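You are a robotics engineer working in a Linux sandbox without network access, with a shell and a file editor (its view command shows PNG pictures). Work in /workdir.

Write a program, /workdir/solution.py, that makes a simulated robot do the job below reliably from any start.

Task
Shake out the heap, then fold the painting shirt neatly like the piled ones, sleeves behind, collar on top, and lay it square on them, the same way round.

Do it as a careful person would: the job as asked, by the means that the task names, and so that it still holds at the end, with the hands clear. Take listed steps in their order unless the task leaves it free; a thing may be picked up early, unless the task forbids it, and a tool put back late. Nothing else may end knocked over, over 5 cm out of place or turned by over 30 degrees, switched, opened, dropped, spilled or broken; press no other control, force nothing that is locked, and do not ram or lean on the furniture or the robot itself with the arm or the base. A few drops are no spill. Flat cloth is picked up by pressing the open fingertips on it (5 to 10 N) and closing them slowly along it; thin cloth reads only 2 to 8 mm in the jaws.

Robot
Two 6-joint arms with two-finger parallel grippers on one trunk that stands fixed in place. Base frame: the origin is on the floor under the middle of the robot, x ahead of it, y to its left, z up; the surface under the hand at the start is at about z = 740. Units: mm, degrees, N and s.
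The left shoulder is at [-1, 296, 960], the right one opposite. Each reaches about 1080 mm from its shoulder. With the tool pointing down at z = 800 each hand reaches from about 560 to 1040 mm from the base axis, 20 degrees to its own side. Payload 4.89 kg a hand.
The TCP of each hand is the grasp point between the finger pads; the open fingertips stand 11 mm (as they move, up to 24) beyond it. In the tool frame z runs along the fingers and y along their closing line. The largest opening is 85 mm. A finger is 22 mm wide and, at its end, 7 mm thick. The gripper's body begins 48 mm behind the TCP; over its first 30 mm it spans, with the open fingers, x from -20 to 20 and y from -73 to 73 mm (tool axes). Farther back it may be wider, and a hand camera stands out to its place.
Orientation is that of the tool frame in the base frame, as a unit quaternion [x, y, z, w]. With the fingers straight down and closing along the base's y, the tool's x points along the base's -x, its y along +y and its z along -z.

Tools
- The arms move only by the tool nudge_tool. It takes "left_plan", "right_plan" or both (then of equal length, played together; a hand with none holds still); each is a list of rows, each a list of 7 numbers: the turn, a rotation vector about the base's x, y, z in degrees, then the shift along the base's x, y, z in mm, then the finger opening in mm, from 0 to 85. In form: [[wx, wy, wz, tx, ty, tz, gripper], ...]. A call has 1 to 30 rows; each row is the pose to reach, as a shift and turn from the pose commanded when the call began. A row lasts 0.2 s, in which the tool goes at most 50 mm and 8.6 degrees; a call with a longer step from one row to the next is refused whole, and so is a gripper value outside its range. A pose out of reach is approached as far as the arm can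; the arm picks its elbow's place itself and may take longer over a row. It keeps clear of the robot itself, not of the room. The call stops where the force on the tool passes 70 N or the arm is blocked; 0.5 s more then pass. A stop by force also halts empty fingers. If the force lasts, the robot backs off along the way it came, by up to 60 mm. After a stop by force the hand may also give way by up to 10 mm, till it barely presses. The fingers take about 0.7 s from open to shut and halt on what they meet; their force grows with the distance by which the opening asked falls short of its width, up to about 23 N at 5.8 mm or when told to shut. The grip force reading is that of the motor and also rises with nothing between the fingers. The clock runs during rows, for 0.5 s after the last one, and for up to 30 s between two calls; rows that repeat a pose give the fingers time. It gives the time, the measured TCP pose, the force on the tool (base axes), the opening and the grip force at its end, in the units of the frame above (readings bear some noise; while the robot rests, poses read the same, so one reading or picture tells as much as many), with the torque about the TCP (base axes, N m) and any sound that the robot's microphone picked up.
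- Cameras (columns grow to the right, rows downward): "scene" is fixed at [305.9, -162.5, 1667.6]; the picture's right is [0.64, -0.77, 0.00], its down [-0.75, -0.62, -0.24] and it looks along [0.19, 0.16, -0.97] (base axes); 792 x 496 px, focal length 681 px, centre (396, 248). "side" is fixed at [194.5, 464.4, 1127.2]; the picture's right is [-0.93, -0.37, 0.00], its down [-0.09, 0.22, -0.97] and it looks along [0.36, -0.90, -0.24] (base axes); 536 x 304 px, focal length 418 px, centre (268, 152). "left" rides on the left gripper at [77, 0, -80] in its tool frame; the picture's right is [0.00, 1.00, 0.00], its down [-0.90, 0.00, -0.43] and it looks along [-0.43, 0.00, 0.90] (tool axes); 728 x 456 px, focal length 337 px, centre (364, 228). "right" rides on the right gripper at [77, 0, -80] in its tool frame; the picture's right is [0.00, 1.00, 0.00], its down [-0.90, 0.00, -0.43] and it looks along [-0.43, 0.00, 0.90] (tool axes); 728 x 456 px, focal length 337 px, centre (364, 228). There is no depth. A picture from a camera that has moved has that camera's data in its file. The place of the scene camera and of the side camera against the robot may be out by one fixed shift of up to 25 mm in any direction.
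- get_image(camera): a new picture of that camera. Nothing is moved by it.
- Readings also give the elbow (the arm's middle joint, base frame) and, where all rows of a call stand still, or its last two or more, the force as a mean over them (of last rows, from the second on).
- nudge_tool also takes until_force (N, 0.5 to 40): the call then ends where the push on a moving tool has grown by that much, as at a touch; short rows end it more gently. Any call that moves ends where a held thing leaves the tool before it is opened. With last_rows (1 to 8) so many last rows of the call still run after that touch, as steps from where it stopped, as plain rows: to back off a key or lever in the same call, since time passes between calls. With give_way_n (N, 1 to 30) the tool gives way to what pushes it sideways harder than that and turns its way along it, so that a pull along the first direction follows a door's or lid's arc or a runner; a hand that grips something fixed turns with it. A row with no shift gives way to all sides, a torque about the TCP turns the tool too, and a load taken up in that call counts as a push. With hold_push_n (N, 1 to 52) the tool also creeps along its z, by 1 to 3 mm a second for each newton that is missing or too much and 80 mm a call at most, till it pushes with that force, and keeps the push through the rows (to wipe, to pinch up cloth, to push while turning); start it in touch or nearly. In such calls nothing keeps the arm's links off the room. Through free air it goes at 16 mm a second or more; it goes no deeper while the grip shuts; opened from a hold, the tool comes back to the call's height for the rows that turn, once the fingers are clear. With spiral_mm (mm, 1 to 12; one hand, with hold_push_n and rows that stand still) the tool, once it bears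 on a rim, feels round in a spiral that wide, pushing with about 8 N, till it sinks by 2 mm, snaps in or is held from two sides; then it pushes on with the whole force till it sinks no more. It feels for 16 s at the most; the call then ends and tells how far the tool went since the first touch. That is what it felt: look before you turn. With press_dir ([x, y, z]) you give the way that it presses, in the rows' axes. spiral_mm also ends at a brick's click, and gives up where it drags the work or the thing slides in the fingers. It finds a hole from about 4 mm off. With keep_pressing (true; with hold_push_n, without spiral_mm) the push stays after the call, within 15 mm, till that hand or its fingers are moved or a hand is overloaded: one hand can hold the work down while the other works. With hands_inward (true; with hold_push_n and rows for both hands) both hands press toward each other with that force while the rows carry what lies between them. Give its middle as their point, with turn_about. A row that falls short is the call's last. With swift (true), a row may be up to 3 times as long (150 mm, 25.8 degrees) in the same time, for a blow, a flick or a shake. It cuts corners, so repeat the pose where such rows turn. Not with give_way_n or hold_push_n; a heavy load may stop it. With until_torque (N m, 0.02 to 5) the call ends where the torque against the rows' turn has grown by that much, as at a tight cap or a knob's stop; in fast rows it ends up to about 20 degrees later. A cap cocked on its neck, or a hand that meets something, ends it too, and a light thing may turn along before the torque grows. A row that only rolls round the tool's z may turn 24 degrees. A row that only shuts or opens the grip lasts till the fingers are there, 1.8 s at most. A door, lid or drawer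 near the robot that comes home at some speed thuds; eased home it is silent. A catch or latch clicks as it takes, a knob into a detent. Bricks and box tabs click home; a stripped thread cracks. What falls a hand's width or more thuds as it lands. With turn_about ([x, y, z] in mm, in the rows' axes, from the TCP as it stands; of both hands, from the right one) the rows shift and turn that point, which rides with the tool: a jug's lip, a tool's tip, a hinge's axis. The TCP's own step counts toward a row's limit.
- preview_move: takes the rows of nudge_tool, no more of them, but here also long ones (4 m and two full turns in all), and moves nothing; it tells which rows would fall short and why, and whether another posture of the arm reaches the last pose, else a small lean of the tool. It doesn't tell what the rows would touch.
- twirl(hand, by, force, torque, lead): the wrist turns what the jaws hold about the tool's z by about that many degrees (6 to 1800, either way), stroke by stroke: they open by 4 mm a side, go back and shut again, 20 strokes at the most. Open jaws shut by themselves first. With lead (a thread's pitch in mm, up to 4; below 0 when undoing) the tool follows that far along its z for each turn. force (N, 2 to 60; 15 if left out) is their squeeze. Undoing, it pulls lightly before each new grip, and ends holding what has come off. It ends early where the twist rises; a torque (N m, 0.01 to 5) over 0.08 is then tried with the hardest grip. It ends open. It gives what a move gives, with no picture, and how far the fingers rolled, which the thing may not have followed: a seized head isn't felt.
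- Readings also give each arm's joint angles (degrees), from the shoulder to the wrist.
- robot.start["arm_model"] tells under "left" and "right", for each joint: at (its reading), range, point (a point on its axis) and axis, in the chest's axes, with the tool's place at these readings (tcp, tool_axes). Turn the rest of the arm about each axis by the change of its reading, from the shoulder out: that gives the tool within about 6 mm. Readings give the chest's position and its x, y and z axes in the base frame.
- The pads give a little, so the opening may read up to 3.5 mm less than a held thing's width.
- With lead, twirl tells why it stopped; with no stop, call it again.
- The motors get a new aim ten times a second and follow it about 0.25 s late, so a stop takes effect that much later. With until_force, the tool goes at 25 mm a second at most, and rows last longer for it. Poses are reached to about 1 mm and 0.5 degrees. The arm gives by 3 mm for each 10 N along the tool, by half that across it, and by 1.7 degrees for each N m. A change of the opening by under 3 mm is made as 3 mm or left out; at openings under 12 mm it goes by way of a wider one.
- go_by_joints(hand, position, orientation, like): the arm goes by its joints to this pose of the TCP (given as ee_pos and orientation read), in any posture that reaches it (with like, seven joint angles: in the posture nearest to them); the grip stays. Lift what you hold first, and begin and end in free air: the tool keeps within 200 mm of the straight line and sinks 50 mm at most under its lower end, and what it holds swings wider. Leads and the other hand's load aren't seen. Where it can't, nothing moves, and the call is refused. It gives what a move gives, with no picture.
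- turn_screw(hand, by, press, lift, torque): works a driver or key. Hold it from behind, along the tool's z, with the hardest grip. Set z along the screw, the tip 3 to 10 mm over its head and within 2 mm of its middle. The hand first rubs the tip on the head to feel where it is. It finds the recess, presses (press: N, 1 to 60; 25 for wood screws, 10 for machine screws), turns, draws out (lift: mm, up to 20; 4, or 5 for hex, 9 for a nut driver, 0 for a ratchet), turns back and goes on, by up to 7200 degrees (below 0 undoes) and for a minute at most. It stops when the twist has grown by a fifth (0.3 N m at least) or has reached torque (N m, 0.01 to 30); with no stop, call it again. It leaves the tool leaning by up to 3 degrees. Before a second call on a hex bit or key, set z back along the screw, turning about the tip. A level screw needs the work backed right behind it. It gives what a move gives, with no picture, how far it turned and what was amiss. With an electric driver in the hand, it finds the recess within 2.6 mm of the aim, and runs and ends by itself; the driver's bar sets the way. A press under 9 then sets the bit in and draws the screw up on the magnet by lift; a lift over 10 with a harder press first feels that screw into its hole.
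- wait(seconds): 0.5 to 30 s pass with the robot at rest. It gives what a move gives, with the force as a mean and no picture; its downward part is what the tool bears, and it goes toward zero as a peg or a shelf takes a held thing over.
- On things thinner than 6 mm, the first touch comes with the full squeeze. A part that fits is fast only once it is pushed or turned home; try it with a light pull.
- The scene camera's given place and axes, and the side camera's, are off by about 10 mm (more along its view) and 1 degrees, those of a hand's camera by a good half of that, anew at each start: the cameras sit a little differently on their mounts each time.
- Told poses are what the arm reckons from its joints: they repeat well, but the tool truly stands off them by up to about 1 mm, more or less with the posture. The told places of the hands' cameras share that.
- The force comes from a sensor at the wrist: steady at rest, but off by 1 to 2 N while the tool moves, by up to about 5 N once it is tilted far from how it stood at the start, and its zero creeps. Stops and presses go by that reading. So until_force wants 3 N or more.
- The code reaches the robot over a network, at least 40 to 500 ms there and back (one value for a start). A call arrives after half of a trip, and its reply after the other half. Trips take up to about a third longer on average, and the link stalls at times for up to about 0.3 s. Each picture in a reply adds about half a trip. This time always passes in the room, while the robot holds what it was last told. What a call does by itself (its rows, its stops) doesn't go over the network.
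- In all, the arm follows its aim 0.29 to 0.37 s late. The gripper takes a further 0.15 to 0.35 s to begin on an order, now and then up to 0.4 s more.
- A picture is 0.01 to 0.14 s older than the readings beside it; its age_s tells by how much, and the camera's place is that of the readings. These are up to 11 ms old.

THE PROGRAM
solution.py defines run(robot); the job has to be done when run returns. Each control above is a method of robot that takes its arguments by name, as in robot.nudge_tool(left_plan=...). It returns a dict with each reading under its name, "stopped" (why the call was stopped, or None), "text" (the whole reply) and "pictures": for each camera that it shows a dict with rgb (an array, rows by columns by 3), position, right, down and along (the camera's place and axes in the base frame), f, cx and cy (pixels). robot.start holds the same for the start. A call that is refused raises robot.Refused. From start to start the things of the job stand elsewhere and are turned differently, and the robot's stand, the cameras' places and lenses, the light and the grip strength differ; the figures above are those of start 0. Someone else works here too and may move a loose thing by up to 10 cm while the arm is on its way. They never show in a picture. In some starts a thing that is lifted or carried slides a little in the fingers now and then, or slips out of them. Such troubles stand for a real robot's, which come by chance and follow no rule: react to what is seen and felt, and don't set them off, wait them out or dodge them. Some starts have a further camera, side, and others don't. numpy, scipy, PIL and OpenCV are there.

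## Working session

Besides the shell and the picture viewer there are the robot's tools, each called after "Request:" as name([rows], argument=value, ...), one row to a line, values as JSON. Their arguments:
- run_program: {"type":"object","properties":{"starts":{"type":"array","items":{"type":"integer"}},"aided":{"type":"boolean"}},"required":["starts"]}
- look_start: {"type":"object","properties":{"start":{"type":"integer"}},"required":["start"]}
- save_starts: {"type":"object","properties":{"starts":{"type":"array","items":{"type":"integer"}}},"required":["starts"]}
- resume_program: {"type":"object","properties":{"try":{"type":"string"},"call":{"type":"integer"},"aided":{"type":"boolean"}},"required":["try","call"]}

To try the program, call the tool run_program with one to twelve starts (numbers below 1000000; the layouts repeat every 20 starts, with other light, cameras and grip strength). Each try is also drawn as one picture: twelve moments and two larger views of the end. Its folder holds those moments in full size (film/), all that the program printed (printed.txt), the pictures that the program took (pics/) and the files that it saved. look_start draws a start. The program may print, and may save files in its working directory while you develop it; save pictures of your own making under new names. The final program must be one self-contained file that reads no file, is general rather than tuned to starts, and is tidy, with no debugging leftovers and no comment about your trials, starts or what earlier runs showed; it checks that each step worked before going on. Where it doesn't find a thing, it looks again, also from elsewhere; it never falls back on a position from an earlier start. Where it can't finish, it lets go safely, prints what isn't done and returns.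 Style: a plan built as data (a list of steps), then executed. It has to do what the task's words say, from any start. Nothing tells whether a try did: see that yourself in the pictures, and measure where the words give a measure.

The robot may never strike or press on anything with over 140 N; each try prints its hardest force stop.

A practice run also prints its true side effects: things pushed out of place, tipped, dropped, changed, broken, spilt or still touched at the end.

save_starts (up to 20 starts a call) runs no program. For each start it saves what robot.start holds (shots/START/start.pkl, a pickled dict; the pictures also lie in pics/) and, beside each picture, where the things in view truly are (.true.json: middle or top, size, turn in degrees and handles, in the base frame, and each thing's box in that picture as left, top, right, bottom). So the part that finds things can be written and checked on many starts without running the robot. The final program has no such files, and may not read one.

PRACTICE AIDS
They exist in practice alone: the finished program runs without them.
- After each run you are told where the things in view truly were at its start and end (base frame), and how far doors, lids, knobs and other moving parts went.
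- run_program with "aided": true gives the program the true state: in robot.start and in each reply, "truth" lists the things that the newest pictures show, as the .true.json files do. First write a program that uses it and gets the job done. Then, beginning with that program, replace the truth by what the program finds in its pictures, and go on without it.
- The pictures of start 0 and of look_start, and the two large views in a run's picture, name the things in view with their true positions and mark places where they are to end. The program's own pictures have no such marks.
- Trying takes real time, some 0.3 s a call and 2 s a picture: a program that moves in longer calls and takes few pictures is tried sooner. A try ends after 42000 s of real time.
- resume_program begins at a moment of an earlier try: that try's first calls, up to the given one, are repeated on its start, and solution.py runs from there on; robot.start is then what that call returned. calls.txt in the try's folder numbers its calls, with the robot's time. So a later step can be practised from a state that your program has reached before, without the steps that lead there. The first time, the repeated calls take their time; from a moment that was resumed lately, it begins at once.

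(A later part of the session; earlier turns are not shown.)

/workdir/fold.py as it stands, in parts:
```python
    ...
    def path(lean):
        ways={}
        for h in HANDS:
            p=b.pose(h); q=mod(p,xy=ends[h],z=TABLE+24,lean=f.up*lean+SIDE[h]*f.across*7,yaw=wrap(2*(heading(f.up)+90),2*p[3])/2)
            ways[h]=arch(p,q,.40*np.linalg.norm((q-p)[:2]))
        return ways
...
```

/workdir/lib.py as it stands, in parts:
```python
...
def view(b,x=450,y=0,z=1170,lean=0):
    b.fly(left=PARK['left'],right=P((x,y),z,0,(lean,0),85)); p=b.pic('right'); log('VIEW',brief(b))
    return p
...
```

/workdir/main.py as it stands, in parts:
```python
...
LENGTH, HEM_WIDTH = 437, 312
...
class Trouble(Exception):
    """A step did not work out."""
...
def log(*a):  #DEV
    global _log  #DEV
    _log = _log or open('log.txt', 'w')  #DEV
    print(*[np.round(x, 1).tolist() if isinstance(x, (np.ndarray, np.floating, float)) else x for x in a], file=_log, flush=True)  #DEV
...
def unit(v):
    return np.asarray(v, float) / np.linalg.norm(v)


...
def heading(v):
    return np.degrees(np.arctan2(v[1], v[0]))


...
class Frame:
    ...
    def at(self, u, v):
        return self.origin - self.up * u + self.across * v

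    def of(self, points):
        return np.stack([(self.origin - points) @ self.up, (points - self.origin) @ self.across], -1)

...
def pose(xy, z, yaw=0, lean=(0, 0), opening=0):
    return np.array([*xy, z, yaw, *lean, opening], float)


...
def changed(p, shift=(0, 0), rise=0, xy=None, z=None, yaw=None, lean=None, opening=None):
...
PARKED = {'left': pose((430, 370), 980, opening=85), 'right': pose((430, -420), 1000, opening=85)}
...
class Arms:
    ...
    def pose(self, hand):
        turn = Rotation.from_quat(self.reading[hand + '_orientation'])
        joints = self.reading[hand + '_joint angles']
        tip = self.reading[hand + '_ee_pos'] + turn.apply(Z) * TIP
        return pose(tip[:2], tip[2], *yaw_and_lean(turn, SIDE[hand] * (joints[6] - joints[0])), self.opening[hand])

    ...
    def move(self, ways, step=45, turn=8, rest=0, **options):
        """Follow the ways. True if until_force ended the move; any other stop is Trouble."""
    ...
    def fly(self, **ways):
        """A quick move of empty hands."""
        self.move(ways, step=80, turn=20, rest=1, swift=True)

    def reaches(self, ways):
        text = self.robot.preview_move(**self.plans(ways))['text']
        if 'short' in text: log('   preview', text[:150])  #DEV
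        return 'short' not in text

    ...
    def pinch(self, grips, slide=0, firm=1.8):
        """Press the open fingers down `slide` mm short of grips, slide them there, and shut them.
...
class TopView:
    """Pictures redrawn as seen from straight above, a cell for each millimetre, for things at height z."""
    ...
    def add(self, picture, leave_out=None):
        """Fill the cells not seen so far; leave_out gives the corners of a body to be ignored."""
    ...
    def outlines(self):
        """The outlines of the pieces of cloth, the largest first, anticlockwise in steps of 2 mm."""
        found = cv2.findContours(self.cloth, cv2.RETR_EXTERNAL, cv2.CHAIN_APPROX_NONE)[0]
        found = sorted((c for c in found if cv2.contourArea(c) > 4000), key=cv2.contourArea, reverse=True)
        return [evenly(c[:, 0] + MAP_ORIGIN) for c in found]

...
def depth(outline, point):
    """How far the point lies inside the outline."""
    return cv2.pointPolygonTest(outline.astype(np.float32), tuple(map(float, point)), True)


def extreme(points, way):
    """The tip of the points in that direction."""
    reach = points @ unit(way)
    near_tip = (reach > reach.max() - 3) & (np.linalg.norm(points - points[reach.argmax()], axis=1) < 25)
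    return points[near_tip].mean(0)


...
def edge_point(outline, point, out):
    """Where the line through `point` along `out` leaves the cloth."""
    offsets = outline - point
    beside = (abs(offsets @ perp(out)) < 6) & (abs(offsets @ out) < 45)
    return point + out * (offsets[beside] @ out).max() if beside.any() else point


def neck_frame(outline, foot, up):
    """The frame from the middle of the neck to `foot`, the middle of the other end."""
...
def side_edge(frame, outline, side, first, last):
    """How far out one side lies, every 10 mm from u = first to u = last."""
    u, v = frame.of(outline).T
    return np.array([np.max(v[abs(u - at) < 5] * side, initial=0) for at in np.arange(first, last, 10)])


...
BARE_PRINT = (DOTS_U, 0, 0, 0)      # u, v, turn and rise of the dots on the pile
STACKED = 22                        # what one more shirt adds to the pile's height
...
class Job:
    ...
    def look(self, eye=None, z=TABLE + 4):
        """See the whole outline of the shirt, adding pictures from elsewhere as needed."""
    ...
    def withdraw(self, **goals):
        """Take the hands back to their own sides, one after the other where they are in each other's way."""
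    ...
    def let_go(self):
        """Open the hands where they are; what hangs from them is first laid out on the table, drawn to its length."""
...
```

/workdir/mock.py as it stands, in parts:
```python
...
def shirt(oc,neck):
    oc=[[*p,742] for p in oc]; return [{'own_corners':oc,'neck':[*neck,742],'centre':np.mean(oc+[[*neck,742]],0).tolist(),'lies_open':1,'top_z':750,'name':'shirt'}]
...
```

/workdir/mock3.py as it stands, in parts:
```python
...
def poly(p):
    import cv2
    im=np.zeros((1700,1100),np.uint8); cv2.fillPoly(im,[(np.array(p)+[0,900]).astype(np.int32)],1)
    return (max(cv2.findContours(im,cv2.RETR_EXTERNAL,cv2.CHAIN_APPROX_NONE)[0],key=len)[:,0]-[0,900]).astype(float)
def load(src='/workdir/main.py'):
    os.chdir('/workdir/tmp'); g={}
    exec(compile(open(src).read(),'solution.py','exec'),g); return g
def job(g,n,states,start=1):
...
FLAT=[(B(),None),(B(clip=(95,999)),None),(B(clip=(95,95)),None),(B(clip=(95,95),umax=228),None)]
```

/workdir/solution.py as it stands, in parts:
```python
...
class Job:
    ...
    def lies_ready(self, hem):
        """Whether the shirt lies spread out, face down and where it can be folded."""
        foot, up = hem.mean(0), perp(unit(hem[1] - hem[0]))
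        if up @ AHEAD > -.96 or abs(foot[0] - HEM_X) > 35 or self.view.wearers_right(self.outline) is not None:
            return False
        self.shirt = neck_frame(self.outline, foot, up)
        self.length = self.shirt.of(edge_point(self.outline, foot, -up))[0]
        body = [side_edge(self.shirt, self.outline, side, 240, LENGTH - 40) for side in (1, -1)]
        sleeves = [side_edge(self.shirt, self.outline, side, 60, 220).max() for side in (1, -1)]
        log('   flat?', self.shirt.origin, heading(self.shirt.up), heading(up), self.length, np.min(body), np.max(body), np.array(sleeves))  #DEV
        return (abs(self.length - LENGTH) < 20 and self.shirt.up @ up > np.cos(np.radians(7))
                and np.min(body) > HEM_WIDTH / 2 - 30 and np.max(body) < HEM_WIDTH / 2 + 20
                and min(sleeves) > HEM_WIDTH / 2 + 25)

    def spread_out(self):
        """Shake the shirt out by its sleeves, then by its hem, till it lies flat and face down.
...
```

```bash
cd /workdir && sed -n 520,1080p main.py
```

```text
        self.pile = self.pile_top = None        # frame and height of the pile's top shirt
        self.pile_home = None                   # where the pile stood, once it has been drawn nearer
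        self.top_print = BARE_PRINT             # how the uppermost row of dots lies on the pile
        self.on_pile = False                    # whether the shirt may be lying on the pile
        self.view = self.outline = None         # the shirt as last seen
        self.shirt = self.length = None         # its frame and its length in that frame
        self.open_side = 0                      # the side that is not yet folded in, while the other is
        self.middle_y = 0
        self.rolls = CAMERAS_OUT                # which way round the hands hold the shirt
        self.misses = 0                         # pinches in a row that missed
        import os; self.n = int(os.getcwd().split('start')[-1]) if 'start' in os.getcwd() else 6  #DEV

    # -- looking

    def look(self, eye=None, z=TABLE + 4):
        """See the whole outline of the shirt, adding pictures from elsewhere as needed."""
        arms, view = self.arms, TopView(self.mount, z)
        eye = np.array((325, self.middle_y) if eye is None else eye, float)
        elsewhere = [(470, 0), (300, -250), (300, 220), (470, -300), (470, 220)]
        pile_body = np.array([[*self.pile.at(u, v), height] for u in (-20, FOLDED_LENGTH + 20)
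                              for v in (-115, 115) for height in (TABLE, self.pile_top + 5)])
        self.park_left()
        for _ in range(6):
            arms.fly(right=eye_pose(np.r_[np.clip(eye, (250, -350), (480, 220)), TABLE + 530]))
            outlines = view.add(arms.picture(), pile_body).outlines()
            cut = view.cut_off(outlines[0]) if outlines else []
            if outlines and not len(cut):
                break
            eye = cut[len(cut) // 2] - (130, 0) if outlines else elsewhere.pop() if elsewhere else eye
        if not outlines:
            raise Trouble('the shirt is not to be seen')
        self.view, self.outline = view, outlines[0]
        self.shots = getattr(self, 'shots', 0) + 1  #DEV
        cv2.imwrite(f'top{self.shots:02d}.jpg', np.clip(view.rgb[650:1250, 110:710, ::-1], 0, 255).astype(np.uint8).transpose(1, 0, 2)[::-1, ::-1])  #DEV

    def park_left(self):
        if np.linalg.norm(self.arms.pose('left')[:3] - PARKED['left'][:3]) > 20:
            self.arms.fly(left=PARKED['left'])

    def pile_dots(self, eye, near=None):
        """A picture from the pose `eye`, and the uppermost dots of the pile in it or None."""
        self.arms.fly(right=eye)
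        picture, z = self.arms.picture(), (self.pile_top or TABLE + 36) + self.top_print[3]
        rows = TopView(self.mount, z).add(picture).dot_rows()
        rows = [row for row in rows if near is None or np.linalg.norm(row.mean(0) - near) < 170]
        return picture, np.c_[min(rows, key=lambda row: row[0, 1]), [z] * 4] if rows else None

    def set_pile(self, dots):
        u, v, turn, rise = self.top_print
        up = toward(heading(dots[3] - dots[0]) + 90 - turn)
        self.pile, self.pile_top = Frame(dots[:, :2].mean(0) + up * u - perp(up) * v, up), dots[:, 2].mean() - rise
        log('   pile', self.pile.origin, heading(up), self.pile_top)  #DEV

    def view_pile(self):
        """A picture of the pile from above, and the uppermost dots in it."""
        near = self.pile.at(FOLDED_LENGTH / 2, 0)
        for aside in ((0, 0), (60, 90), (60, -90), (-50, 0)):
            x, y = near + aside
            eye = eye_pose(np.array([max(x, 350), y, self.pile_top + 470]), lean=(11, 0))
            if self.arms.reaches({'right': eye}):
                picture, dots = self.pile_dots(eye, near)
                if dots is not None:
                    return picture, dots
        raise Trouble('the print on the pile is not to be seen')

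    def look_at_pile(self):
        self.set_pile(self.view_pile()[1])

    def find_pile(self):
        """Find the pile by its print, and learn from several views of it how the hand camera sits."""
        self.park_left()
        self.mount = np.zeros(6)
        for xy in ((490, -450), (490, -620), (450, -250), (560, -450)):
            dots = self.pile_dots(pose(xy, 1120, lean=(15, 0), opening=85))[1]
            if dots is not None:
                break
        else:
            raise Trouble('the pile is not to be seen')
        sights = []
        for yaw, lean, distance, aside in (
                (0, (25, 0), 300, (50, 0)), (70, (20, 20), 260, (30, 0)), (70, (0, -12), 330, (0, 0)),
                (0, (-5, 0), 300, (0, 100)), (-60, (15, -25), 280, (40, -60)), (-60, (25, 15), 240, (0, 0)),
                (0, (45, 0), 220, (0, -60))):
            ray = rotation(pose((0, 0), 0, yaw, lean)).apply([-.2, 0, .98])
            eye = eye_pose(dots.mean(0) - ray * distance + [*aside, 0], yaw, lean)
            if self.arms.reaches({'right': eye}):
                picture, seen = self.pile_dots(eye, dots.mean(0)[:2])
                if seen is not None:
                    sights.append((picture, project(picture, self.mount, seen)))
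        self.arms.fly(right=pose((490, -450), 1080, lean=(10, 0), opening=85))
        if len(sights) < 4:
            raise Trouble('the pile was seen from too few sides')
        mount, dots, pixel_error = fit_mount(sights, dots)
        log('   mount', len(sights), np.round(mount, 2).tolist(), dots, round(pixel_error, 2))  #DEV
        if pixel_error > 1:
            raise Trouble('the views of the pile do not agree')
        self.mount = mount
        self.set_pile(dots)
        self.middle_y = max(0, max(self.pile.at(u, FOLDED_WIDTH / 2)[1] for u in (0, FOLDED_LENGTH)) + 265)

    # -- opening the shirt

    def take(self, grips_at, slide=0, firm=1.8, leans=LEANS):
        """Bring both hands over grips_at(lean), with the most lean in reach, and pinch."""
        arms = self.arms
        grips = grips_at(leans[0])
        near = nearer_in_line(grips)
        ready = {h: pose((450, SIDE[h] * 230), 990, grips[h][3], opening=grips[h][6]) for h in HANDS}
        arms.fly(**ready)

        def entry(lean):
            ways = {}
            for hand, grip in grips_at(lean).items():
                short = changed(grip, run_up(grip, slide))
                above = changed(short, rise=70)
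                ways[hand] = [ready[hand] if hand == near else above, above, short]
            return ways

        lean = arms.first_in_reach(leans, entry)
        arms.fly(**{h: way[:2 if near else 1] for h, way in entry(lean).items()})
        arms.pinch(grips_at(lean), slide, firm)
        self.misses = 0

    def take_edge(self, spots, outs, yaws, firm=1.8, from_above=None):
        """Take the edge of the cloth at two spots, from outside; the hand from_above pinches it instead."""
        inset = 14 + 5 * self.misses

        def grips_at(lean):
            grips = {h: edge_pose(spots[h] - outs[h] * inset, TABLE, outs[h], lean, yaws[h], 30) for h in HANDS}
            if from_above:
                grips[from_above] = changed(grips[from_above], lean=outs[from_above] * 12, opening=36)
                if self.n // 20 % 3 == 2: grips[from_above] = changed(grips[from_above], lean=outs[from_above] * 22, opening=40)  #DEV
            return grips

        self.take(grips_at, 22 + inset, firm)

    def take_ends(self, ends, last_turn=0):
        """Pinch two ends of the shirt from above; ends[0] is for the left hand."""
        line = unit(ends[0] - ends[1])
        turn, inset = wrap(heading(line) - 90), 14 + 8 * self.misses
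        self.rolls = rolls_for(turn, last_turn)
        log('   ends', *ends, turn)  #DEV
        self.take(lambda lean: {h: pose(end - line * SIDE[h] * inset, TABLE + 2, turn + self.rolls[h], line * SIDE[h] * lean, 36)
                                for h, end in zip(HANDS, ends)}, leans=(12, 6, 0))

    def withdraw(self, **goals):
        """Take the hands back to their own sides, one after the other where they are in each other's way."""
        arms = self.arms
        now = {h: arms.pose(h) for h in HANDS}
        goals = {'left': PARKED['left'], 'right': pose((450, -200), 1020, opening=85), **goals}
        first = 'left' if now['left'][1] < -200 else nearer_in_line(now)
        if first:
            arms.fly(**{first: goals[first]})
        arms.fly(**goals)

    def hang_and_shake(self, height, widest):
        """Lift what both hands hold, draw it taut and shake it. Gives the width at which it is held."""
        arms, rolls, middle, z = self.arms, self.rolls, np.array([500, self.middle_y]), TABLE + height
        width = np.clip(arms.gap(), 200, widest - 30)
        arms.move({h: changed(arms.pose(h), rise=50) for h in HANDS})
        arms.move(one_after_another(*[abreast(middle, TABLE + height * share, width, rolls) for share in (.55, 1)]))
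        self.fault('hang')  #DEV
        taut = arms.move(abreast(middle, z, widest, rolls), step=10, until_force=4)
        arms.say('taut')  #DEV
        width = arms.gap() - 8 * taut
        swings = [abreast(middle + AHEAD * way * 70, z + 10 + way * 15, width, rolls) for way in (1, -1, 1, -1)]
        arms.move(one_after_another(*swings, abreast(middle, z, width, rolls)), step=148, rest=2, swift=True)
        arms.check_hold()
        return width

    def trail(self, width, start, end, first_pitch, last_pitches):
        """Lay the hanging shirt down: the hands go from start to end, each an (x, z), leaning the way they go."""
        arms, start, end = self.arms, np.array(start, float), np.array(end, float)

        def ways(last_pitch):
            stages = []
            for on, down, turned in ((0, 0, 0), (.14, .11, 0), (.77, .79, .5), (.93, .94, 1), (1, 1, 1)):
                x, z = start + (end - start) * (on, down)
                pitch = np.sign(end[0] - start[0]) * (first_pitch + (last_pitch - first_pitch) * turned)
                stages.append(abreast(np.array([x, self.middle_y]), z, width, self.rolls, AHEAD, pitch))
            return one_after_another(*stages)

        arms.move(ways(arms.first_in_reach(last_pitches, lambda pitch: with_release(ways(pitch)))))
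        arms.say('laid')  #DEV
        arms.release()
        self.withdraw()

    def shake_by_ends(self, ends):
        """Shake the shirt out by two ends and lay it down; held by its sleeves, it then shows its hem."""
        self.take_ends(ends)
        width = self.hang_and_shake(365, 520)
        self.trail(width, (685, TABLE + 365), (340, TABLE + 25), 20, (0,))

    def change_hands(self, ends):
        """Turn the shirt a quarter turn by two ends, so that each hand can take the other one. Gives these."""
        arms, middle = self.arms, np.array([520., self.middle_y])
        self.take_ends(ends, last_turn=90)
        turn = wrap(heading(ends[0] - ends[1]) - 90)
        arms.move({h: changed(arms.pose(h), rise=50) for h in HANDS})
        arms.move(one_after_another(*[
            abreast(middle, TABLE + height, 420, self.rolls, toward(turn + (90 - turn) * share))
            for share, height in ((.1, 200), (.4, 260), (.7, 260), (1, 200), (1, 20))]))
        arms.say('turned')  #DEV
        arms.release()
        self.withdraw()
        self.look(middle - (90, 0))
        return [extreme(self.outline, AHEAD * way) for way in (1, -1)]

    def lay_by_hem(self, corners, out):
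        """Hang the shirt by its hem and lay it down flat, hem away from the robot."""
        line = unit(corners[0] - corners[1])
        turn = wrap(heading(line) - 90)
        self.rolls = rolls_for(turn)
        self.take_edge({h: edge_point(self.outline, corner - line * SIDE[h] * 12, out) for h, corner in zip(HANDS, corners)},
                       dict.fromkeys(HANDS, out), {h: turn + self.rolls[h] for h in HANDS})
        width = self.hang_and_shake(LENGTH + 25, HEM_WIDTH - 20)
        self.trail(width, (HEM_X - LENGTH - 13, TABLE + LENGTH + 25), (HEM_X - 8, TABLE + 10), 0, (38, 33, 28, 22))

    def lies_ready(self, hem):
        """Whether the shirt lies spread out, face down and where it can be folded."""
        foot, up = hem.mean(0), perp(unit(hem[1] - hem[0]))
        if up @ AHEAD > -.96 or abs(foot[0] - HEM_X) > 35 or self.view.wearers_right(self.outline) is not None:
            return False
        self.shirt, self.open_side = neck_frame(self.outline, foot, up), 0
        self.length = self.shirt.of(edge_point(self.outline, foot, -up))[0]
        body = [side_edge(self.shirt, self.outline, side, 240, LENGTH - 40) for side in (1, -1)]
        sleeves = [side_edge(self.shirt, self.outline, side, 60, 220).max() for side in (1, -1)]
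        log('   flat?', self.shirt.origin, heading(self.shirt.up), heading(up), self.length, np.min(body), np.max(body), np.array(sleeves))  #DEV
        return (abs(self.length - LENGTH) < 20 and self.shirt.up @ up > np.cos(np.radians(7))
                and np.min(body) > HEM_WIDTH / 2 - 30 and np.max(body) < HEM_WIDTH / 2 + 20
                and min(sleeves) > HEM_WIDTH / 2 + 25)

    def spread_out(self):
        """Shake the shirt out by its sleeves, then by its hem, till it lies flat and face down.

        To end up the right way round on the pile, it must hang with the wearer's right in the left hand.
        """
        shaken = False
        for _ in range(12):
            self.look()
            hem = find_hem(self.outline)
            if hem is None:
                self.look(self.outline.mean(0) - (60, 0))
                ends = other_ends(self.outline) if shaken else far_ends(self.outline)
                self.shake_by_ends(sorted(ends, key=lambda p: -p[1]))
                shaken = True
                continue
            if self.lies_ready(hem):
                return
            up, right = perp(unit(hem[1] - hem[0])), self.view.wearers_right(self.outline)
            corners = hem[::-1] if right is None or right @ (hem[1] - hem[0]) > 0 else hem
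            line = unit(corners[0] - corners[1])
            top = self.outline[(self.outline - hem[0]) @ up > 120]
            sleeves = [extreme(top, line * side + .2 * up) for side in (1, -1)]
            log('   handed', right if right is not None else None, heading(line))  #DEV
            if line[1] > .6 and shaken:
                self.lay_by_hem(corners, -up)
                shaken = False
            else:
                self.shake_by_ends(sleeves if line[1] > -.15 else self.change_hands(sleeves[::-1]))
                shaken = True
        raise Trouble('the shirt does not lie flat')

    # -- folding

    def fold_over(self, ends_at, arch_share, step):
        """Carry the held edge over to ends_at(lean), with the most lean in reach, and let go."""
        arms = self.arms

        def ways(lean):
            return {h: arch(arms.pose(h), end, arch_share * np.linalg.norm(end[:2] - arms.pose(h)[:2]))
                    for h, end in ends_at(lean).items()}

        chosen = ways(arms.first_in_reach(LEANS, lambda lean: with_release(ways(lean))))
        self.fault('fold', chosen)  #DEV
        arms.move(chosen, step=step)
        arms.say('folded')  #DEV
        arms.check_hold()
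        arms.release()
        self.withdraw()

    def follow(self):
        """Look at the flat or partly folded shirt and find its frame again."""
        self.look(z=TABLE + 6)
        shirt, side = Frame(self.outline.mean(0), self.shirt.up), self.open_side
        for _ in range(2):
            end = shirt.of(self.outline)[:, 0].max()
            edges = {s: side_edge(shirt, self.outline, s, end - 60, end - 20).mean() for s in (1, -1)}
            v = side * (edges[side] - HEM_WIDTH / 2 - 2) if side else (edges[1] - edges[-1]) / 2
            foot = edge_point(self.outline, shirt.at(end, v), -shirt.up)
            shirt = neck_frame(self.outline, foot, shirt.up)
        self.shirt, self.length = shirt, shirt.of(foot)[0]
        log('   frame', shirt.origin, heading(shirt.up), self.length)  #DEV

    def check_fold(self, length):
        """Look whether the shirt has that length, and its folded sides the pile's width."""
        self.follow()
        edges = np.array([side_edge(self.shirt, self.outline, side, 50, self.length - 20)
                          for side in (1, -1) if side != self.open_side])
        log('   edges', edges[:, ::3].astype(int).tolist())  #DEV
        excess = edges - FOLDED_WIDTH / 2
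        if abs(self.length - length) > 22 or abs(excess).max() > 21 or abs(excess.mean()) > 13:
            raise Trouble('the fold is not straight')

    def fold_side(self, side):
        """Fold one side with its sleeve onto the back."""
        shirt = self.shirt
        out, u = shirt.across * side, shirt.of(self.outline)[:, 0]
        hem_hand, sleeve_hand = HANDS[::side]
        corner = extreme(self.outline[u > LENGTH / 2], out - shirt.up)
        sleeve = extreme(self.outline[abs(u - 110) < 12], out)
        spots = {sleeve_hand: sleeve, hem_hand: edge_point(self.outline, corner + shirt.up * 12, out)}
        heights = {sleeve_hand: TABLE + 20, hem_hand: TABLE + 14}
        log('   side', side, *[shirt.of(p) for p in spots.values()])  #DEV
        if self.n // 20 % 3 == 0: sleeve_hand = None  #DEV
        self.take_edge(spots, dict.fromkeys(HANDS, out), dict.fromkeys(HANDS, 0), from_above=sleeve_hand)
        held = {h: shirt.of(self.arms.pose(h)[:2]) for h in HANDS}
        if sleeve_hand is None: held[HANDS[::side][1]] = shirt.of(sleeve - out * 6)  #DEV
        self.fold_over(lambda lean: {h: edge_pose(shirt.at(u, side * FOLDED_WIDTH - v), heights[h], -out, lean, 0)
                                     for h, (u, v) in held.items()}, .36, 30)
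        self.open_side = 0 if self.open_side else -side
        self.check_fold(LENGTH)

    def fold_in_half(self):
        """Fold the hem up to the shoulders."""
        shirt = self.shirt
        v = {h: SIDE[h] * (side_edge(shirt, self.outline, SIDE[h], self.length - 45, self.length - 15).mean() - 16)
             for h in HANDS}
        self.take_edge({h: edge_point(self.outline, shirt.at(self.length, v[h]), -shirt.up) for h in HANDS},
                       {h: unit(-shirt.up + .2 * SIDE[h] * shirt.across) for h in HANDS}, CAMERAS_OUT, firm=2.2)
        inset = {h: self.length - shirt.of(self.arms.pose(h)[:2])[0] for h in HANDS}
        self.fold_over(lambda lean: {h: holding_pose(h, shirt.at(27 + inset[h], v[h]), TABLE + 24, -shirt.up, -lean, 7)
                                     for h in HANDS}, .42, 35)
        self.check_fold(FOLDED_LENGTH)

    # -- stacking

    def bundle_grips(self):
        """Where the hands take the folded shirt: beside the collar, far enough in to hold the hem too."""
        u = np.clip(56 + self.length - 225, 56, 70) + 6 * self.misses
        return {h: np.array([u, SIDE[h] * (side_edge(self.shirt, self.outline, SIDE[h], 50, 90).mean() - 14)]) for h in HANDS}

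    def lifting_ways(self, held):
        """The ways on which the hands, at the places `held` on the folded shirt, bring it to hang."""
        shirt = self.shirt
        return {h: [holding_pose(h, shirt.at(u + (self.length - u) * on, v), TABLE + (self.length - u) * up, -shirt.up, pitch, 10)
                    for on, up, pitch in ((.3, .6, -20), (.7, .95, -6), (.9, 1.45, 0))] for h, (u, v) in held.items()}

    def laying_ways(self, held, pile, posture):
        """The ways on which the hanging shirt is carried to a pile and trailed onto it, face up."""
        turns = {'left': np.array(posture[:2]), 'right': np.array([(posture[2], 10), (42, 10)])}
        ways = {}
        for hand, (u, v) in held.items():
            (first, last), hanging = turns[hand], self.length - u + 8
            way = [holding_pose(hand, pile.at(u - 10 + (hanging + 8) * back, v), self.pile_top + 17 + hanging * up,
                                pile.up, *(last + (first - last) * back))
                   for back, up in ((1, 1.12), (1, .93), (.7, .8), (.4, .54), (.27, .38), (.15, .21), (.05, .04), (0, 0))]
            ways[hand] = [changed(way[0], (130, 100))] + way
        return ways

    def slide_pile(self, goal):
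        """Press the open fingertips on the middle of the pile and slide it to the frame `goal`."""
        arms = self.arms

        def over(frame, z):
            return pose(frame.at(FOLDED_LENGTH / 2, 0), z, heading(frame.up) + 90, opening=85)

        for _ in range(4):
            start, end = over(self.pile, self.pile_top - 15), over(goal, 0)
            log('   off by', end[:2] - start[:2], end[3] - start[3])  #DEV
            if np.linalg.norm(end[:2] - start[:2]) < 9 and abs(end[3] - start[3]) < 4:
                return
            arms.fly(right=[changed(start, rise=200), changed(start, rise=55 + self.top_print[3])])
            arms.move({'right': start}, step=10, until_force=8)
            start = arms.pose('right')
            arms.say('pressed')  #DEV
            arms.press({'right': [start, start, start, changed(end, z=start[2])]}, force=14, step=10, turn=3, rest=1)
            arms.say('slid')  #DEV
            arms.move({'right': changed(arms.pose('right'), rise=90)})
            self.pile = goal
            self.look_at_pile()
        raise Trouble('the pile does not slide')

    def bring_pile_in_reach(self):
        """Both hands lay the shirt down, so a pile beyond the left arm's reach is drawn nearer for a moment."""
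        self.look_at_pile()
        held = self.bundle_grips()
        lifted = self.lifting_ways(held)

        def rehearsal(choice):
            angle, posture = choice
            ways = with_release(self.laying_ways(held, self.pile.swung(angle), posture))
            return {h: lifted[h][-1:] + ways[h] for h in HANDS}

        choices = [(0, posture) for posture in POSTURES[:5]]
        choices += [(angle, posture) for angle in (15, 25, 35, 45, 55, 65) for posture in POSTURES[:3]]
        angle = self.arms.first_in_reach(choices, rehearsal)[0]
        if angle:
            self.pile_home = self.pile_home or self.pile
            self.slide_pile(self.pile.swung(angle))

    def lift_bundle(self):
        """Hang the folded shirt by the corners of its collar end. Gives the hands' places on it."""
        arms, shirt, spots = self.arms, self.shirt, self.bundle_grips()
        outs = {h: unit(shirt.up + .2 * SIDE[h] * shirt.across) for h in HANDS}
        self.take(lambda lean: {h: edge_pose(shirt.at(*spots[h]), TABLE, outs[h], lean, CAMERAS_OUT[h], 44) for h in HANDS},
                  slide=spots['left'][0] - 25, firm=5.8)
        held = {h: shirt.of(arms.pose(h)[:2]) for h in HANDS}
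        arms.move(self.lifting_ways(held), step=30)
        gap = arms.gap()
        arms.move({h: changed(arms.pose(h), shirt.across * SIDE[h] * 16) for h in HANDS}, step=4, until_force=3)
        arms.say('taut')  #DEV
        for hand in HANDS:
            held[hand][1] += SIDE[hand] * max(0, arms.gap() - gap - 8) / 2
        return held

    def stack(self):
        """Carry the folded shirt to the pile and lay it there face up."""
        arms = self.arms
        held = self.lift_bundle()
        posture = arms.first_in_reach(POSTURES, lambda posture: with_release(self.laying_ways(held, self.pile, posture)))
        ways = self.laying_ways(held, self.pile, posture)
        arms.move({h: way[:2] for h, way in ways.items()}, step=30, rest=2)
        self.fault('carry')  #DEV
        self.on_pile = True
        arms.check_hold(least=3.5)
        arms.move({h: way[2:] for h, way in ways.items()}, step=25)
        arms.say('laid')  #DEV
        arms.release()
        arms.fly(left=[pose((480, 0), 980, opening=85), PARKED['left']])

    def check_stack(self):
        """Look whether the shirt lies face up and square on the pile."""
        self.top_print = (*self.top_print[:3], STACKED)
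        picture, dots = self.view_pile()
        middle, turn = dots[:, :2].mean(0), wrap(heading(dots[3] - dots[0]) + 90 - heading(self.pile.up))
        view = TopView(self.mount, self.pile_top + STACKED).add(picture)
        u, v = self.pile.of(max(view.outlines(), key=lambda outline: depth(outline, middle))).T
        self.top_print = (*self.pile.of(middle), turn, STACKED)
        log('   stacked', np.array(self.top_print), np.array([u.min(), u.max(), v.min(), v.max()]))  #DEV
        grid = np.stack(np.meshgrid(np.arange(-60, 290, .7), np.arange(175, -175, -.7), indexing='ij'), -1)  #DEV
        xy = (self.pile.origin - self.pile.up * grid[..., :1] + self.pile.across * grid[..., 1:] - MAP_ORIGIN).astype(np.float32)  #DEV
        im = np.clip(cv2.remap(view.rgb, xy[..., 0], xy[..., 1], cv2.INTER_LINEAR)[..., ::-1], 0, 255).astype(np.uint8).copy()  #DEV
        self.finals = getattr(self, 'finals', 0) + 1; cv2.rectangle(im, (int(80.5 / .7), int(60 / .7)), (int(269.5 / .7), int(289 / .7)), (255, 0, 0), 1); cv2.imwrite(f'final{self.finals}.jpg', im)  #DEV
        overhang = max(-u.min(), u.max() - FOLDED_LENGTH, abs(v).max() - FOLDED_WIDTH / 2)
        if overhang > 25 or np.any(abs(np.subtract(self.top_print, BARE_PRINT))[:3] > (24, 20, 9)):
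            raise Trouble('the shirt does not lie square on the pile')
        self.fault('check')  #DEV

    def put_pile_back(self):
        if self.pile_home:
            self.slide_pile(self.pile_home)
            if self.on_pile: self.check_stack()  #DEV

    def clear_hands(self):
        self.withdraw(right=PARKED['right'])

    # -- getting over trouble

    def let_go(self):
        """Open the hands where they are; what hangs from them is first laid out on the table, drawn to its length."""
        arms = self.arms
        keeper = next((h for h in arms.holding()[::-1] if arms.pose(h)[2] > TABLE + 10), None)
        low = [h for h in HANDS if h != keeper and (h in arms.holding() or arms.pose(h)[2] < TABLE + 150)]
        if low:
            arms.release(low)
        if keeper:
            self.lay_out(keeper)
        self.withdraw()

    def lay_out(self, hand):
        """Lift the shirt by the spot that this hand holds and trail it across the table."""
        way = [pose((480, self.middle_y + SIDE[hand] * aside), TABLE + height)
               for aside, height in ((220, 520), (210, 440), (-170, 90), (-230, 25))]
        self.withdraw(**{**PARKED, hand: way[0]})
        self.on_pile = False
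        self.arms.move({hand: way[1:]})
        self.arms.release([hand])

    def start_over(self):
        """Get the shirt back on the table, out of the hands or off the pile."""
        arms = self.arms
        self.let_go()
        if self.on_pile:
            grip = pose(self.pile.at(FOLDED_LENGTH / 3, 0), self.pile_top + 12, lean=(10, 0), opening=44)
            self.on_pile = False
            arms.fly(right=changed(grip, rise=150))
            arms.pinch({'right': grip})
            arms.move({'right': changed(arms.pose('right'), rise=250)})
            self.let_go()
        self.top_print, self.misses = BARE_PRINT, 0

    def try_again(self):
        """After a pinch that missed: let go and see how the shirt lies now."""
        self.misses += 1
        self.arms.release()
        self.withdraw()
        if self.shirt:
            self.follow()
    def fault(self, where, ways=None):  #DEV
        self.seen = getattr(self, 'seen', {}); self.seen[where] = self.seen.get(where, 0) + 1  #DEV
        hand = FAULTS.get(self.n, {}).get((where, self.seen[where]))  #DEV
        if not hand: return  #DEV
        log('FAULT', where, hand); self.faulted = True  #DEV
        if ways: self.arms.move({h: w[:5] for h, w in ways.items()}, step=30)  #DEV
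        if hand in HANDS: self.arms.move({hand: [changed(self.arms.pose(hand), opening=30)] * 4})  #DEV
        raise Trouble('injected')  #DEV
FAULTS = {}  #DEV


# What is to be done, how, and the step from which to go on if it fails.
PLAN = [
    ('find the pile', Job.find_pile, (), 0),
    ('shake the shirt out and spread it face down', Job.spread_out, (), 1),
    ('fold in the left side', Job.fold_side, (1,), 1),
    ('fold in the right side', Job.fold_side, (-1,), 1),
    ('fold the hem up to the collar', Job.fold_in_half, (), 1),
    ('have the pile in reach of both hands', Job.bring_pile_in_reach, (), 5),
    ('lay the shirt on the pile', Job.stack, (), 1),
    ('check that it lies square', Job.check_stack, (), 1),
    ('have the pile back in its place', Job.put_pile_back, (), 8),
    ('clear the hands', Job.clear_hands, (), 9),
]
ATTEMPTS = 9
TIME_LIMIT = 1500


def run(robot):
    job, step, remedy = Job(robot), 0, None
    for _ in range(ATTEMPTS):
        try:
            if remedy:
                remedy()
            for step, (name, action, arguments, _) in enumerate(PLAN[step:], step):
                log('==', name, job.arms.reading['time'])  #DEV
                if step == 2 and getattr(job, 'faulted', False) and job.n in STOP_AFTER: return  #DEV
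                action(job, *arguments)
            return
        except (Trouble, robot.Refused) as trouble:
            name, _, _, again_from = PLAN[step]
            failure = f'{name} ({trouble})'
            log('TROUBLE', failure)  #DEV
            if isinstance(trouble, robot.Refused): import traceback; log(traceback.format_exc())  #DEV
            if isinstance(trouble, Missed) and job.misses < 2:
                remedy = job.try_again
            else:
                step, remedy = again_from, job.start_over if again_from == 1 else job.let_go
        if job.arms.reading['time'] > TIME_LIMIT:
            break
    for action in (job.let_go, job.put_pile_back, job.clear_hands):
        with suppress(Trouble, robot.Refused):
            action()
    print(f'Not done: {failure}')
STOP_AFTER = ()  #DEV
```

```bash
cd /workdir && cat t_dry.py; echo ------; cat mock3.py; echo ------; cat mock.py; echo -----; cat t_reach.py | head -30; ls
```

```text
import sys; sys.path.insert(0,'/workdir')
from mock3 import *
g=load()
TURNED=poly([(300,0),(340,-30),(700,-30),(740,0),(660,60),(640,150),(380,150),(370,60)])
FIRST=poly([(580,150),(580,-150),(380,-150),(350,-275),(325,-220),(325,220),(350,275),(380,150)])
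m,J=job(g,int(sys.argv[1]),[(HEAP,None),(HEAP,None),(FIRST,np.array([0,-1.])),(TURNED,None),(FIRST,None)]+FLAT)
J.arms.fly(**g['PARKED'])
for name,a,args in g['PLAN'][1:]:
    if a.__name__=='inspect': continue
    print('==',name,round(m.t)); a(J,*args)
print(m.t)
------
from mock import *
import kin
from t_reach import piles
def poly(p):
    import cv2
    im=np.zeros((1700,1100),np.uint8); cv2.fillPoly(im,[(np.array(p)+[0,900]).astype(np.int32)],1)
    return (max(cv2.findContours(im,cv2.RETR_EXTERNAL,cv2.CHAIN_APPROX_NONE)[0],key=len)[:,0]-[0,900]).astype(float)
def load(src='/workdir/main.py'):
    os.chdir('/workdir/tmp'); g={}
    exec(compile(open(src).read(),'solution.py','exec'),g); return g
def job(g,n,states,start=1):
    m=Mock(start); m.held=7; J=g['Job'](m); states=list(states)
    c,yaw=piles[n] if isinstance(n,int) else n; up=g['toward'](yaw+90)
    J.pile=g['Frame'](np.array(c)+up*114.5,up); J.pile_top=775
    J.middle_y=max(0,max(J.pile.at(u,94)[1] for u in (0,229))+265)
    class V:
        right=None
        def wearers_right(s,o): return s.right
    def look(eye=None,z=0):
        J.park_left(); e=np.array((325,J.middle_y) if eye is None else eye,float)
        J.arms.fly(right=g['eye_pose'](np.r_[np.clip(e,(250,-350),(480,220)),1271]))
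        o,r=states.pop(0) if len(states)>1 else states[0]
        J.outline=g['evenly'](o.astype(float)+[0,J.middle_y]); J.view=V(); J.view.right=r
    J.look=look
    def pile_dots(eye,near=None):
        J.arms.fly(right=eye); return None,np.array([[*J.pile.at(155.5,v),775] for v in (40,13,-13,-40)])
    J.pile_dots=pile_dots
    return m,J
HEAP=poly([(360,-22),(470,-60),(500,-130),(478,-215),(380,-190),(330,-110)])
FIRST=poly([(565,150),(565,-150),(380,-150),(340,-230),(325,-220),(325,220),(340,230),(380,150)])
QUARTER=poly([(310,-78),(620,-78),(620,100),(650,180),(465,230),(280,180),(310,100)])
B=lambda **k: synth(-1,c=(498,0),**k)
FLAT=[(B(),None),(B(clip=(95,999)),None),(B(clip=(95,95)),None),(B(clip=(95,95),umax=228),None)]
------
import numpy as np, pickle, sys, os, traceback
from scipy.spatial.transform import Rotation as Rot
import kin
class Refused(Exception): pass
def obstacles(h,q):
    out=[]
    for n,a,b,r in kin.caps(h,q)[2:]:
        pts=a+(b-a)*np.linspace(0,1,9)[:,None]; x,z=pts[:,0],pts[:,2]
        shelf=np.hypot(np.maximum(694-x,0),np.maximum(np.maximum(1334-z,z-1500),0))
        d=((758-x)*147+(1334-z)*225)/np.hypot(147,225)
        out+=[(round(shelf.min()-r),'shelf',n),(round(d[x>700].min()-r) if (x>700).any() else 999,'bracket',n),(round(983-x.max()-r),'wall',n)]
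        if n in('cam','grip','w3','w2','w1'):
            low=z-r<805
            if low.any(): out.append((round(x[low].min()-r-150),'plate',n))
            if n!='grip': out.append((round(z.min()-r-740)+10,'table',n))
    return min(out)
class Mock:
    Refused=Refused
    def __init__(s,n=1,states=(),verbose=False):
        s.start=pickle.load(open(f'/workdir/shots/{n}/start.pkl','rb')); s.states=list(states); s.t=0; s.n=0; s.verbose=verbose
        s.q={h:np.array([s.start[h+'_joint angles'][i] for i in kin.IDX],float) for h in('left','right')}
        s.p={h:np.array(s.start[h+'_ee_pos'],float) for h in s.q}; s.R={h:Rot.from_quat(s.start[h+'_orientation']) for h in s.q}; s.g={h:85. for h in s.q}
        s.truth=None
    def reply(s,stopped=None):
        d={'time':round(s.t,1),'stopped':stopped,'text':'','pictures':{},'truth':s.truth}
        for h in s.q:
            q=list(s.q[h]); d.update({h+'_ee_pos':s.p[h].tolist(),h+'_orientation':s.R[h].as_quat().tolist(),h+'_wrist_force':[0,0,0],h+'_grip_width':max(s.g[h],getattr(s,'held',3.5)),h+'_joint angles':q[:2]+[0]+q[2:]})
        return d
    def nudge_tool(s,left_plan=None,right_plan=None,swift=False,until_force=None,hold_push_n=None,**kw):
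        s.n+=1; plans={h:p for h,p in(('left',left_plan),('right',right_plan)) if p}
        N=len(next(iter(plans.values()))); assert N<=30 and all(len(p)==N for p in plans.values())
        k=3 if swift else 1; p0=dict(s.p); R0=dict(s.R); worst={}
        def note(key,v,info):
            if key not in worst or v<worst[key][0]: worst[key]=(round(v),info)
        for i in range(N if not until_force else max(1,N//2)):
            for h,pl in plans.items():
                p=p0[h]+pl[i][3:6]; R=Rot.from_rotvec(pl[i][:3],degrees=True)*R0[h]
                if np.linalg.norm(p-s.p[h])>50*k+.01 or np.degrees((R*s.R[h].inv()).magnitude())>8.6*k+.01: raise Refused(f'call {s.n} row {i} too long')
                s.p[h],s.R[h],s.g[h]=p,R,pl[i][6]
                s.q[h],e=kin.ik(h,p,R,s.q[h]); at=np.round(p).astype(int).tolist()
                note(h+' reach',20-e*5,at); note(h+' elbow',(158-s.q[h][2])*8,at); note(h+' straight',(s.q[h][2]-15)*2,at); note(h+' roll',175-abs(s.q[h][5])+10,at)
                o=obstacles(h,s.q[h]); note(h+' room',o[0],(o[1:],at))
            c=kin.clear(s.q['left'],s.q['right']); note('arms',c[0],(c[1:],i))
        s.t+=.2*N+.7+(2.5 if hold_push_n else 0)
        bad={k:v for k,v in worst.items() if v[0]<15}
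        if bad:
            where=[f'{f.name}:{f.lineno}' for f in traceback.extract_stack()[:-1] if 'solution' in f.filename and f.name not in('move','go','fly','run')]
            print(f'call {s.n}',*where,bad)
        return s.reply('as much as was asked' if until_force else None)
    def preview_move(s,left_plan=None,right_plan=None):
        plans={h:p for h,p in(('left',left_plan),('right',right_plan)) if p}; q=dict(s.q)
        for i in range(len(next(iter(plans.values())))):
            for h,pl in plans.items():
                q[h],e=kin.ik(h,s.p[h]+pl[i][3:6],Rot.from_rotvec(pl[i][:3],degrees=True)*s.R[h],q[h])
                if e>2 or not 10<q[h][2]<158: return {'text':f'{h} row {i} would fall short'}
            if kin.clear(q['left'],q['right'])[0]<0: return {'text':f'arms meet row {i} short'}
        return {'text':'every row is in reach'}
    def wait(s,seconds): s.t+=seconds; return s.reply()
    def get_image(s,camera):
        d=s.reply(); d['pictures']={camera:s.start['pictures'][camera]}; return d
def shirt(oc,neck):
    oc=[[*p,742] for p in oc]; return [{'own_corners':oc,'neck':[*neck,742],'centre':np.mean(oc+[[*neck,742]],0).tolist(),'lies_open':1,'top_z':750,'name':'shirt'}]
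def flat(way,c=(530,0)):
    # way=+1: collar far
    f=lambda u,v:(c[0]+way*(220-u),c[1]+v)
    return shirt([f(440,157),f(440,-157),f(105,238),f(105,-238)],f(15,0))
def dry(states,V=0,n=1,init=None):
    os.chdir('/workdir/tmp'); g={}
    exec(compile(open('/workdir/solution.py').read(),'solution.py','exec'),g)
    m=Mock(n); states=list(states); g['pick']=lambda *a:V
    old=g['Bot'].pic
    def pic(b,cam,*a,**k):
        r=old(b,cam,*a,**k)
        if traceback.extract_stack()[-2].name=='view' and states: b.truth=states.pop(0)
        return r
    g['Bot'].pic=pic
    g['run'](m); print('V',V,'time',round(m.t),'calls',m.n)
HALFO=[(15,0),(8,35),(0,48),(44,138),(125,225),(196,180),(185,155),(440,157)]
def synth(way,c=(528,0),half=HALFO,clip=(999,999),umax=999,turn=0):
    import cv2
    uv=np.array(half+[(u,-v) for u,v in half[::-1]],float); uv[:,1]=np.clip(uv[:,1],-clip[1],clip[0]); uv[:,0]=np.minimum(uv[:,0],umax)
    t=np.radians(turn); R=np.array([[np.cos(t),-np.sin(t)],[np.sin(t),np.cos(t)]])
    p=np.c_[way*(220-uv[:,0]),uv[:,1]]@R.T+c+[0,700]
    im=np.zeros((1400,1100),np.uint8); cv2.fillPoly(im,[p.astype(np.int32)],1)
    return max(cv2.findContours(im,cv2.RETR_EXTERNAL,cv2.CHAIN_APPROX_NONE)[0],key=len)[:,0]-[0,700]
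def dry2(outlines,V=0,n=1):
    os.chdir('/workdir/tmp'); g={}
    exec(compile(open('/workdir/solution.py').read(),'solution.py','exec'),g)
    m=Mock(n); outlines=list(outlines); g['pick']=lambda *a:V
    class T:
        def __init__(s,*a): pass
        def outlines(s): return [outlines.pop(0) if len(outlines)>1 else outlines[0]]
    g['Top']=T; g['calibrate']=lambda b: np.array([[380,-535,775],[387,-561,775],[394,-587,775],[401,-613,775.]])
    g['run'](m); print('V',V,'time',round(m.t),'calls',m.n)
-----
import json,glob,kin,pickle
exec(open('lib.py').read())
piles={}
for n in range(20):
    for f in glob.glob(f'shots/{n}/pics/*.true.json'):
        ts=[t for t in json.load(open(f))['things'] if 'folded' in t['name'] and t['centre'][2]>765]
        if ts: piles[n]=(ts[0]['centre'][:2],ts[0]['yaw'])
if __name__=='__main__':
  for n in range(20):
    if n not in piles: print(n,None); continue
    c,yaw=piles[n]; up=np.array([np.cos(np.radians(yaw+90)),np.sin(np.radians(yaw+90))]); l=perp(up)
    out=[]
    for name,p in (('collarL',c+up*90+l*75),('midL',c+l*85),('foldL',c-up*100+l*75)):
        d=np.array([60,420])-p; res=None
        for lean in (0,15,30,45,55,65,75,85):
            q=P(p,795,heading(d)-90,unit(d)*lean); qq,e=kin.ik('left',tcp_of(q),rot_of(q))
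            if e<1.5 and qq[2]>6: res=lean; break
        out.append(f'{name} {p.round()} r={np.linalg.norm(d):.0f} lean={res}')
    print(n,c,yaw,' | '.join(out))
base.py
exp.py
exp_prev.py
eye.py
fold.py
geo.py
kin.py
last.py
lib.py
main.py
main_v1.py
main_v2.py
mock.py
mock3.py
montage.py
pics
runs
shape.py
sheet.py
shots
solution.py
start0
t_carry.py
t_carry2.py
t_dry.py
t_dry2.py
t_hem.py
t_reach.py
tmp
```

```bash
cd /workdir && cat > t_dry.py <<'EOF'
import sys; sys.path.insert(0,'/workdir')
from mock3 import *
g=load()
TURNED=poly([(300,0),(340,-30),(700,-30),(740,0),(660,60),(640,150),(380,150),(370,60)])
FIRST=poly([(580,150),(580,-150),(380,-150),(350,-275),(325,-220),(325,220),(350,275),(380,150)])
for n in map(int,sys.argv[1:]):
    print('LAYOUT',n)
    m,J=job(g,n,FLAT)
    J.arms.fly(**g['PARKED'])
    def view_pile(J=J):
        near=J.pile.at(114.5,0)
        for aside in ((0, 0), (60, 90), (60, -90), (-50, 0)):
            x,y=near+aside
            eye=g['eye_pose'](np.array([max(x,350),y,J.pile_top+470]),lean=(11,0))
            if J.arms.reaches({'right':eye}):
                J.arms.fly(right=eye)
                p=J.pile
                return None,np.array([[*(p.origin-p.up*155.5+g['perp'](p.up)*v),775] for v in (40,13,-13,-40)])
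            print('  eye out of reach',aside)
    J.view_pile=view_pile
    for name,a,args,_ in g['PLAN'][1:]:
        if a.__name__=='check_stack': J.view_pile(); continue
        J.check_stack=lambda:None
        try: a(J,*args)
        except g['Trouble'] as t: print('  TROUBLE',name,t); break
    print('  t',round(m.t),'home',J.pile_home is not None)
EOF
time python3 t_dry.py 5 9 2>&1 | cut -c1-260
```

```text
LAYOUT 5
  t 142 home True
LAYOUT 9
call 37 stack:946 {'arms': (10, (('cam', 'upper'), 1))}
  t 102 home False
real	0m5.772s
user	0m5.761s
sys	0m0.087s
```

```bash
cd /workdir && time python3 t_dry.py 0 1 2 3 4 6 7 8 10 11 12 13 14 15 16 17 18 19 2>&1 | cut -c1-260
```

```text
LAYOUT 0
  t 134 home True
LAYOUT 1
  t 104 home False
LAYOUT 2
  t 103 home False
LAYOUT 3
  t 104 home False
LAYOUT 4
call 38 stack:948 release:299 {'left straight': (2, [457, -356, 824])}
  t 102 home False
LAYOUT 6
  t 128 home True
LAYOUT 7
call 36 stack:942 {'left straight': (-2, [392, -282, 1003])}
call 37 stack:946 {'left straight': (9, [262, -382, 986])}
call 38 stack:948 release:299 {'left straight': (4, [469, -371, 823])}
  t 102 home False
LAYOUT 8
call 36 stack:942 {'left straight': (-1, [413, -335, 1003])}
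call 37 stack:946 {'left straight': (13, [283, -435, 986])}
  t 102 home False
LAYOUT 10
  t 128 home True
LAYOUT 11
call 43 stack:948 release:299 {'left straight': (14, [554, -247, 824])}
  t 132 home True
LAYOUT 12
call 36 stack:942 {'left straight': (-3, [441, -218, 1003])}
call 38 stack:948 release:299 {'left straight': (-7, [518, -318, 823])}
  t 101 home False
LAYOUT 13
  t 103 home False
LAYOUT 14
call 4 fold_side:835 take_edge:654 take:639 {'right straight': (-1, [401, 271, 831])}
call 5 fold_side:835 take_edge:654 take:640 pinch:278 {'right straight': (6, [401, 271, 806])}
call 6 fold_side:835 take_edge:654 take:640 pinch:283 press:271 {'right straight': (11, [401, 271, 775])}
call 22 fold_in_half:848 take_edge:654 take:639 {'right straight': (11, [753, -73, 831])}
  t 101 home False
LAYOUT 15
call 37 stack:946 {'left straight': (11, [475, -357, 810])}
call 38 stack:948 release:299 {'left straight': (-8, [501, -346, 824])}
  t 102 home False
LAYOUT 16
  t 133 home True
LAYOUT 17
call 36 stack:942 {'left straight': (12, [242, -485, 1003])}
  t 103 home False
LAYOUT 18
  t 131 home True
LAYOUT 19
  t 133 home True
real	0m47.445s
user	0m47.280s
sys	0m0.150s
```

```bash
cd /workdir && python3 - <<'EOF'
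s=open('main.py').read()
def rep(a,b):
    global s
    assert s.count(a)==1,(a,s.count(a))
    s=s.replace(a,b)
rep('''    reach = points @ unit(way)
''','''    if not len(points):
        raise Trouble('the shirt has an unexpected shape')
    reach = points @ unit(way)
''')
rep('''        self.shirt, self.open_side = neck_frame(self.outline, foot, up), 0
        self.length = self.shirt.of(edge_point(self.outline, foot, -up))[0]
        body = [side_edge(self.shirt, self.outline, side, 240, LENGTH - 40) for side in (1, -1)]
        sleeves = [side_edge(self.shirt, self.outline, side, 60, 220).max() for side in (1, -1)]
        log('   flat?', self.shirt.origin, heading(self.shirt.up), heading(up), self.length, np.min(body), np.max(body), np.array(sleeves))  #DEV
        return (abs(self.length - LENGTH) < 20 and self.shirt.up @ up > np.cos(np.radians(7))
                and np.min(body) > HEM_WIDTH / 2 - 30 and np.max(body) < HEM_WIDTH / 2 + 20
                and min(sleeves) > HEM_WIDTH / 2 + 25)
''','''        shirt = neck_frame(self.outline, foot, up)
        length = shirt.of(edge_point(self.outline, foot, -up))[0]
        body = [side_edge(shirt, self.outline, side, 240, LENGTH - 40) for side in (1, -1)]
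        sleeves = [side_edge(shirt, self.outline, side, 60, 220).max() for side in (1, -1)]
        log('   flat?', shirt.origin, heading(shirt.up), heading(up), length, np.min(body), np.max(body), np.array(sleeves))  #DEV
        if (abs(length - LENGTH) < 20 and shirt.up @ up > np.cos(np.radians(7)) and min(sleeves) > HEM_WIDTH / 2 + 25
                and np.min(body) > HEM_WIDTH / 2 - 30 and np.max(body) < HEM_WIDTH / 2 + 20):
            self.shirt, self.length, self.open_side = shirt, length, 0
        return self.shirt is not None
''')
rep('''        shaken = False
        for _ in range(12):
            self.look()
''','''        self.shirt, shaken = None, False
        for _ in range(12):
            self.look()
            self.on_pile = False
''')
rep('''        self.withdraw(**{**PARKED, hand: way[0]})
        self.on_pile = False
''','''        self.withdraw(**{**PARKED, hand: way[0]})
        self.on_pile = False
''')
rep('''            self.on_pile = False
            arms.fly(right=changed(grip, rise=150))
            arms.pinch({'right': grip})
            arms.move({'right': changed(arms.pose('right'), rise=250)})
            self.let_go()
        self.top_print, self.misses = BARE_PRINT, 0
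''','''            arms.fly(right=changed(grip, rise=150))
            with suppress(Missed):
                arms.pinch({'right': grip})
                arms.move({'right': changed(arms.pose('right'), rise=250)})
            self.let_go()
        self.top_print, self.misses = BARE_PRINT, 0
''')
rep('''        view = TopView(self.mount, self.pile_top + STACKED).add(picture)
        u, v = self.pile.of(max(view.outlines(), key=lambda outline: depth(outline, middle))).T
''','''        view = TopView(self.mount, self.pile_top + STACKED).add(picture)
        u, v = self.pile.of(max(view.outlines(), key=lambda outline: depth(outline, middle), default=dots[:, :2])).T
''')
rep('''STOP_AFTER = ()  #DEV''','''STOP_AFTER = ()  #DEV
TIME_LIMIT = 400  #DEV''')
open('main.py','w').write(s)
EOF
python3 t_dry.py 5 && cp main.py solution.py
```

```text
LAYOUT 5
  t 142 home True
```

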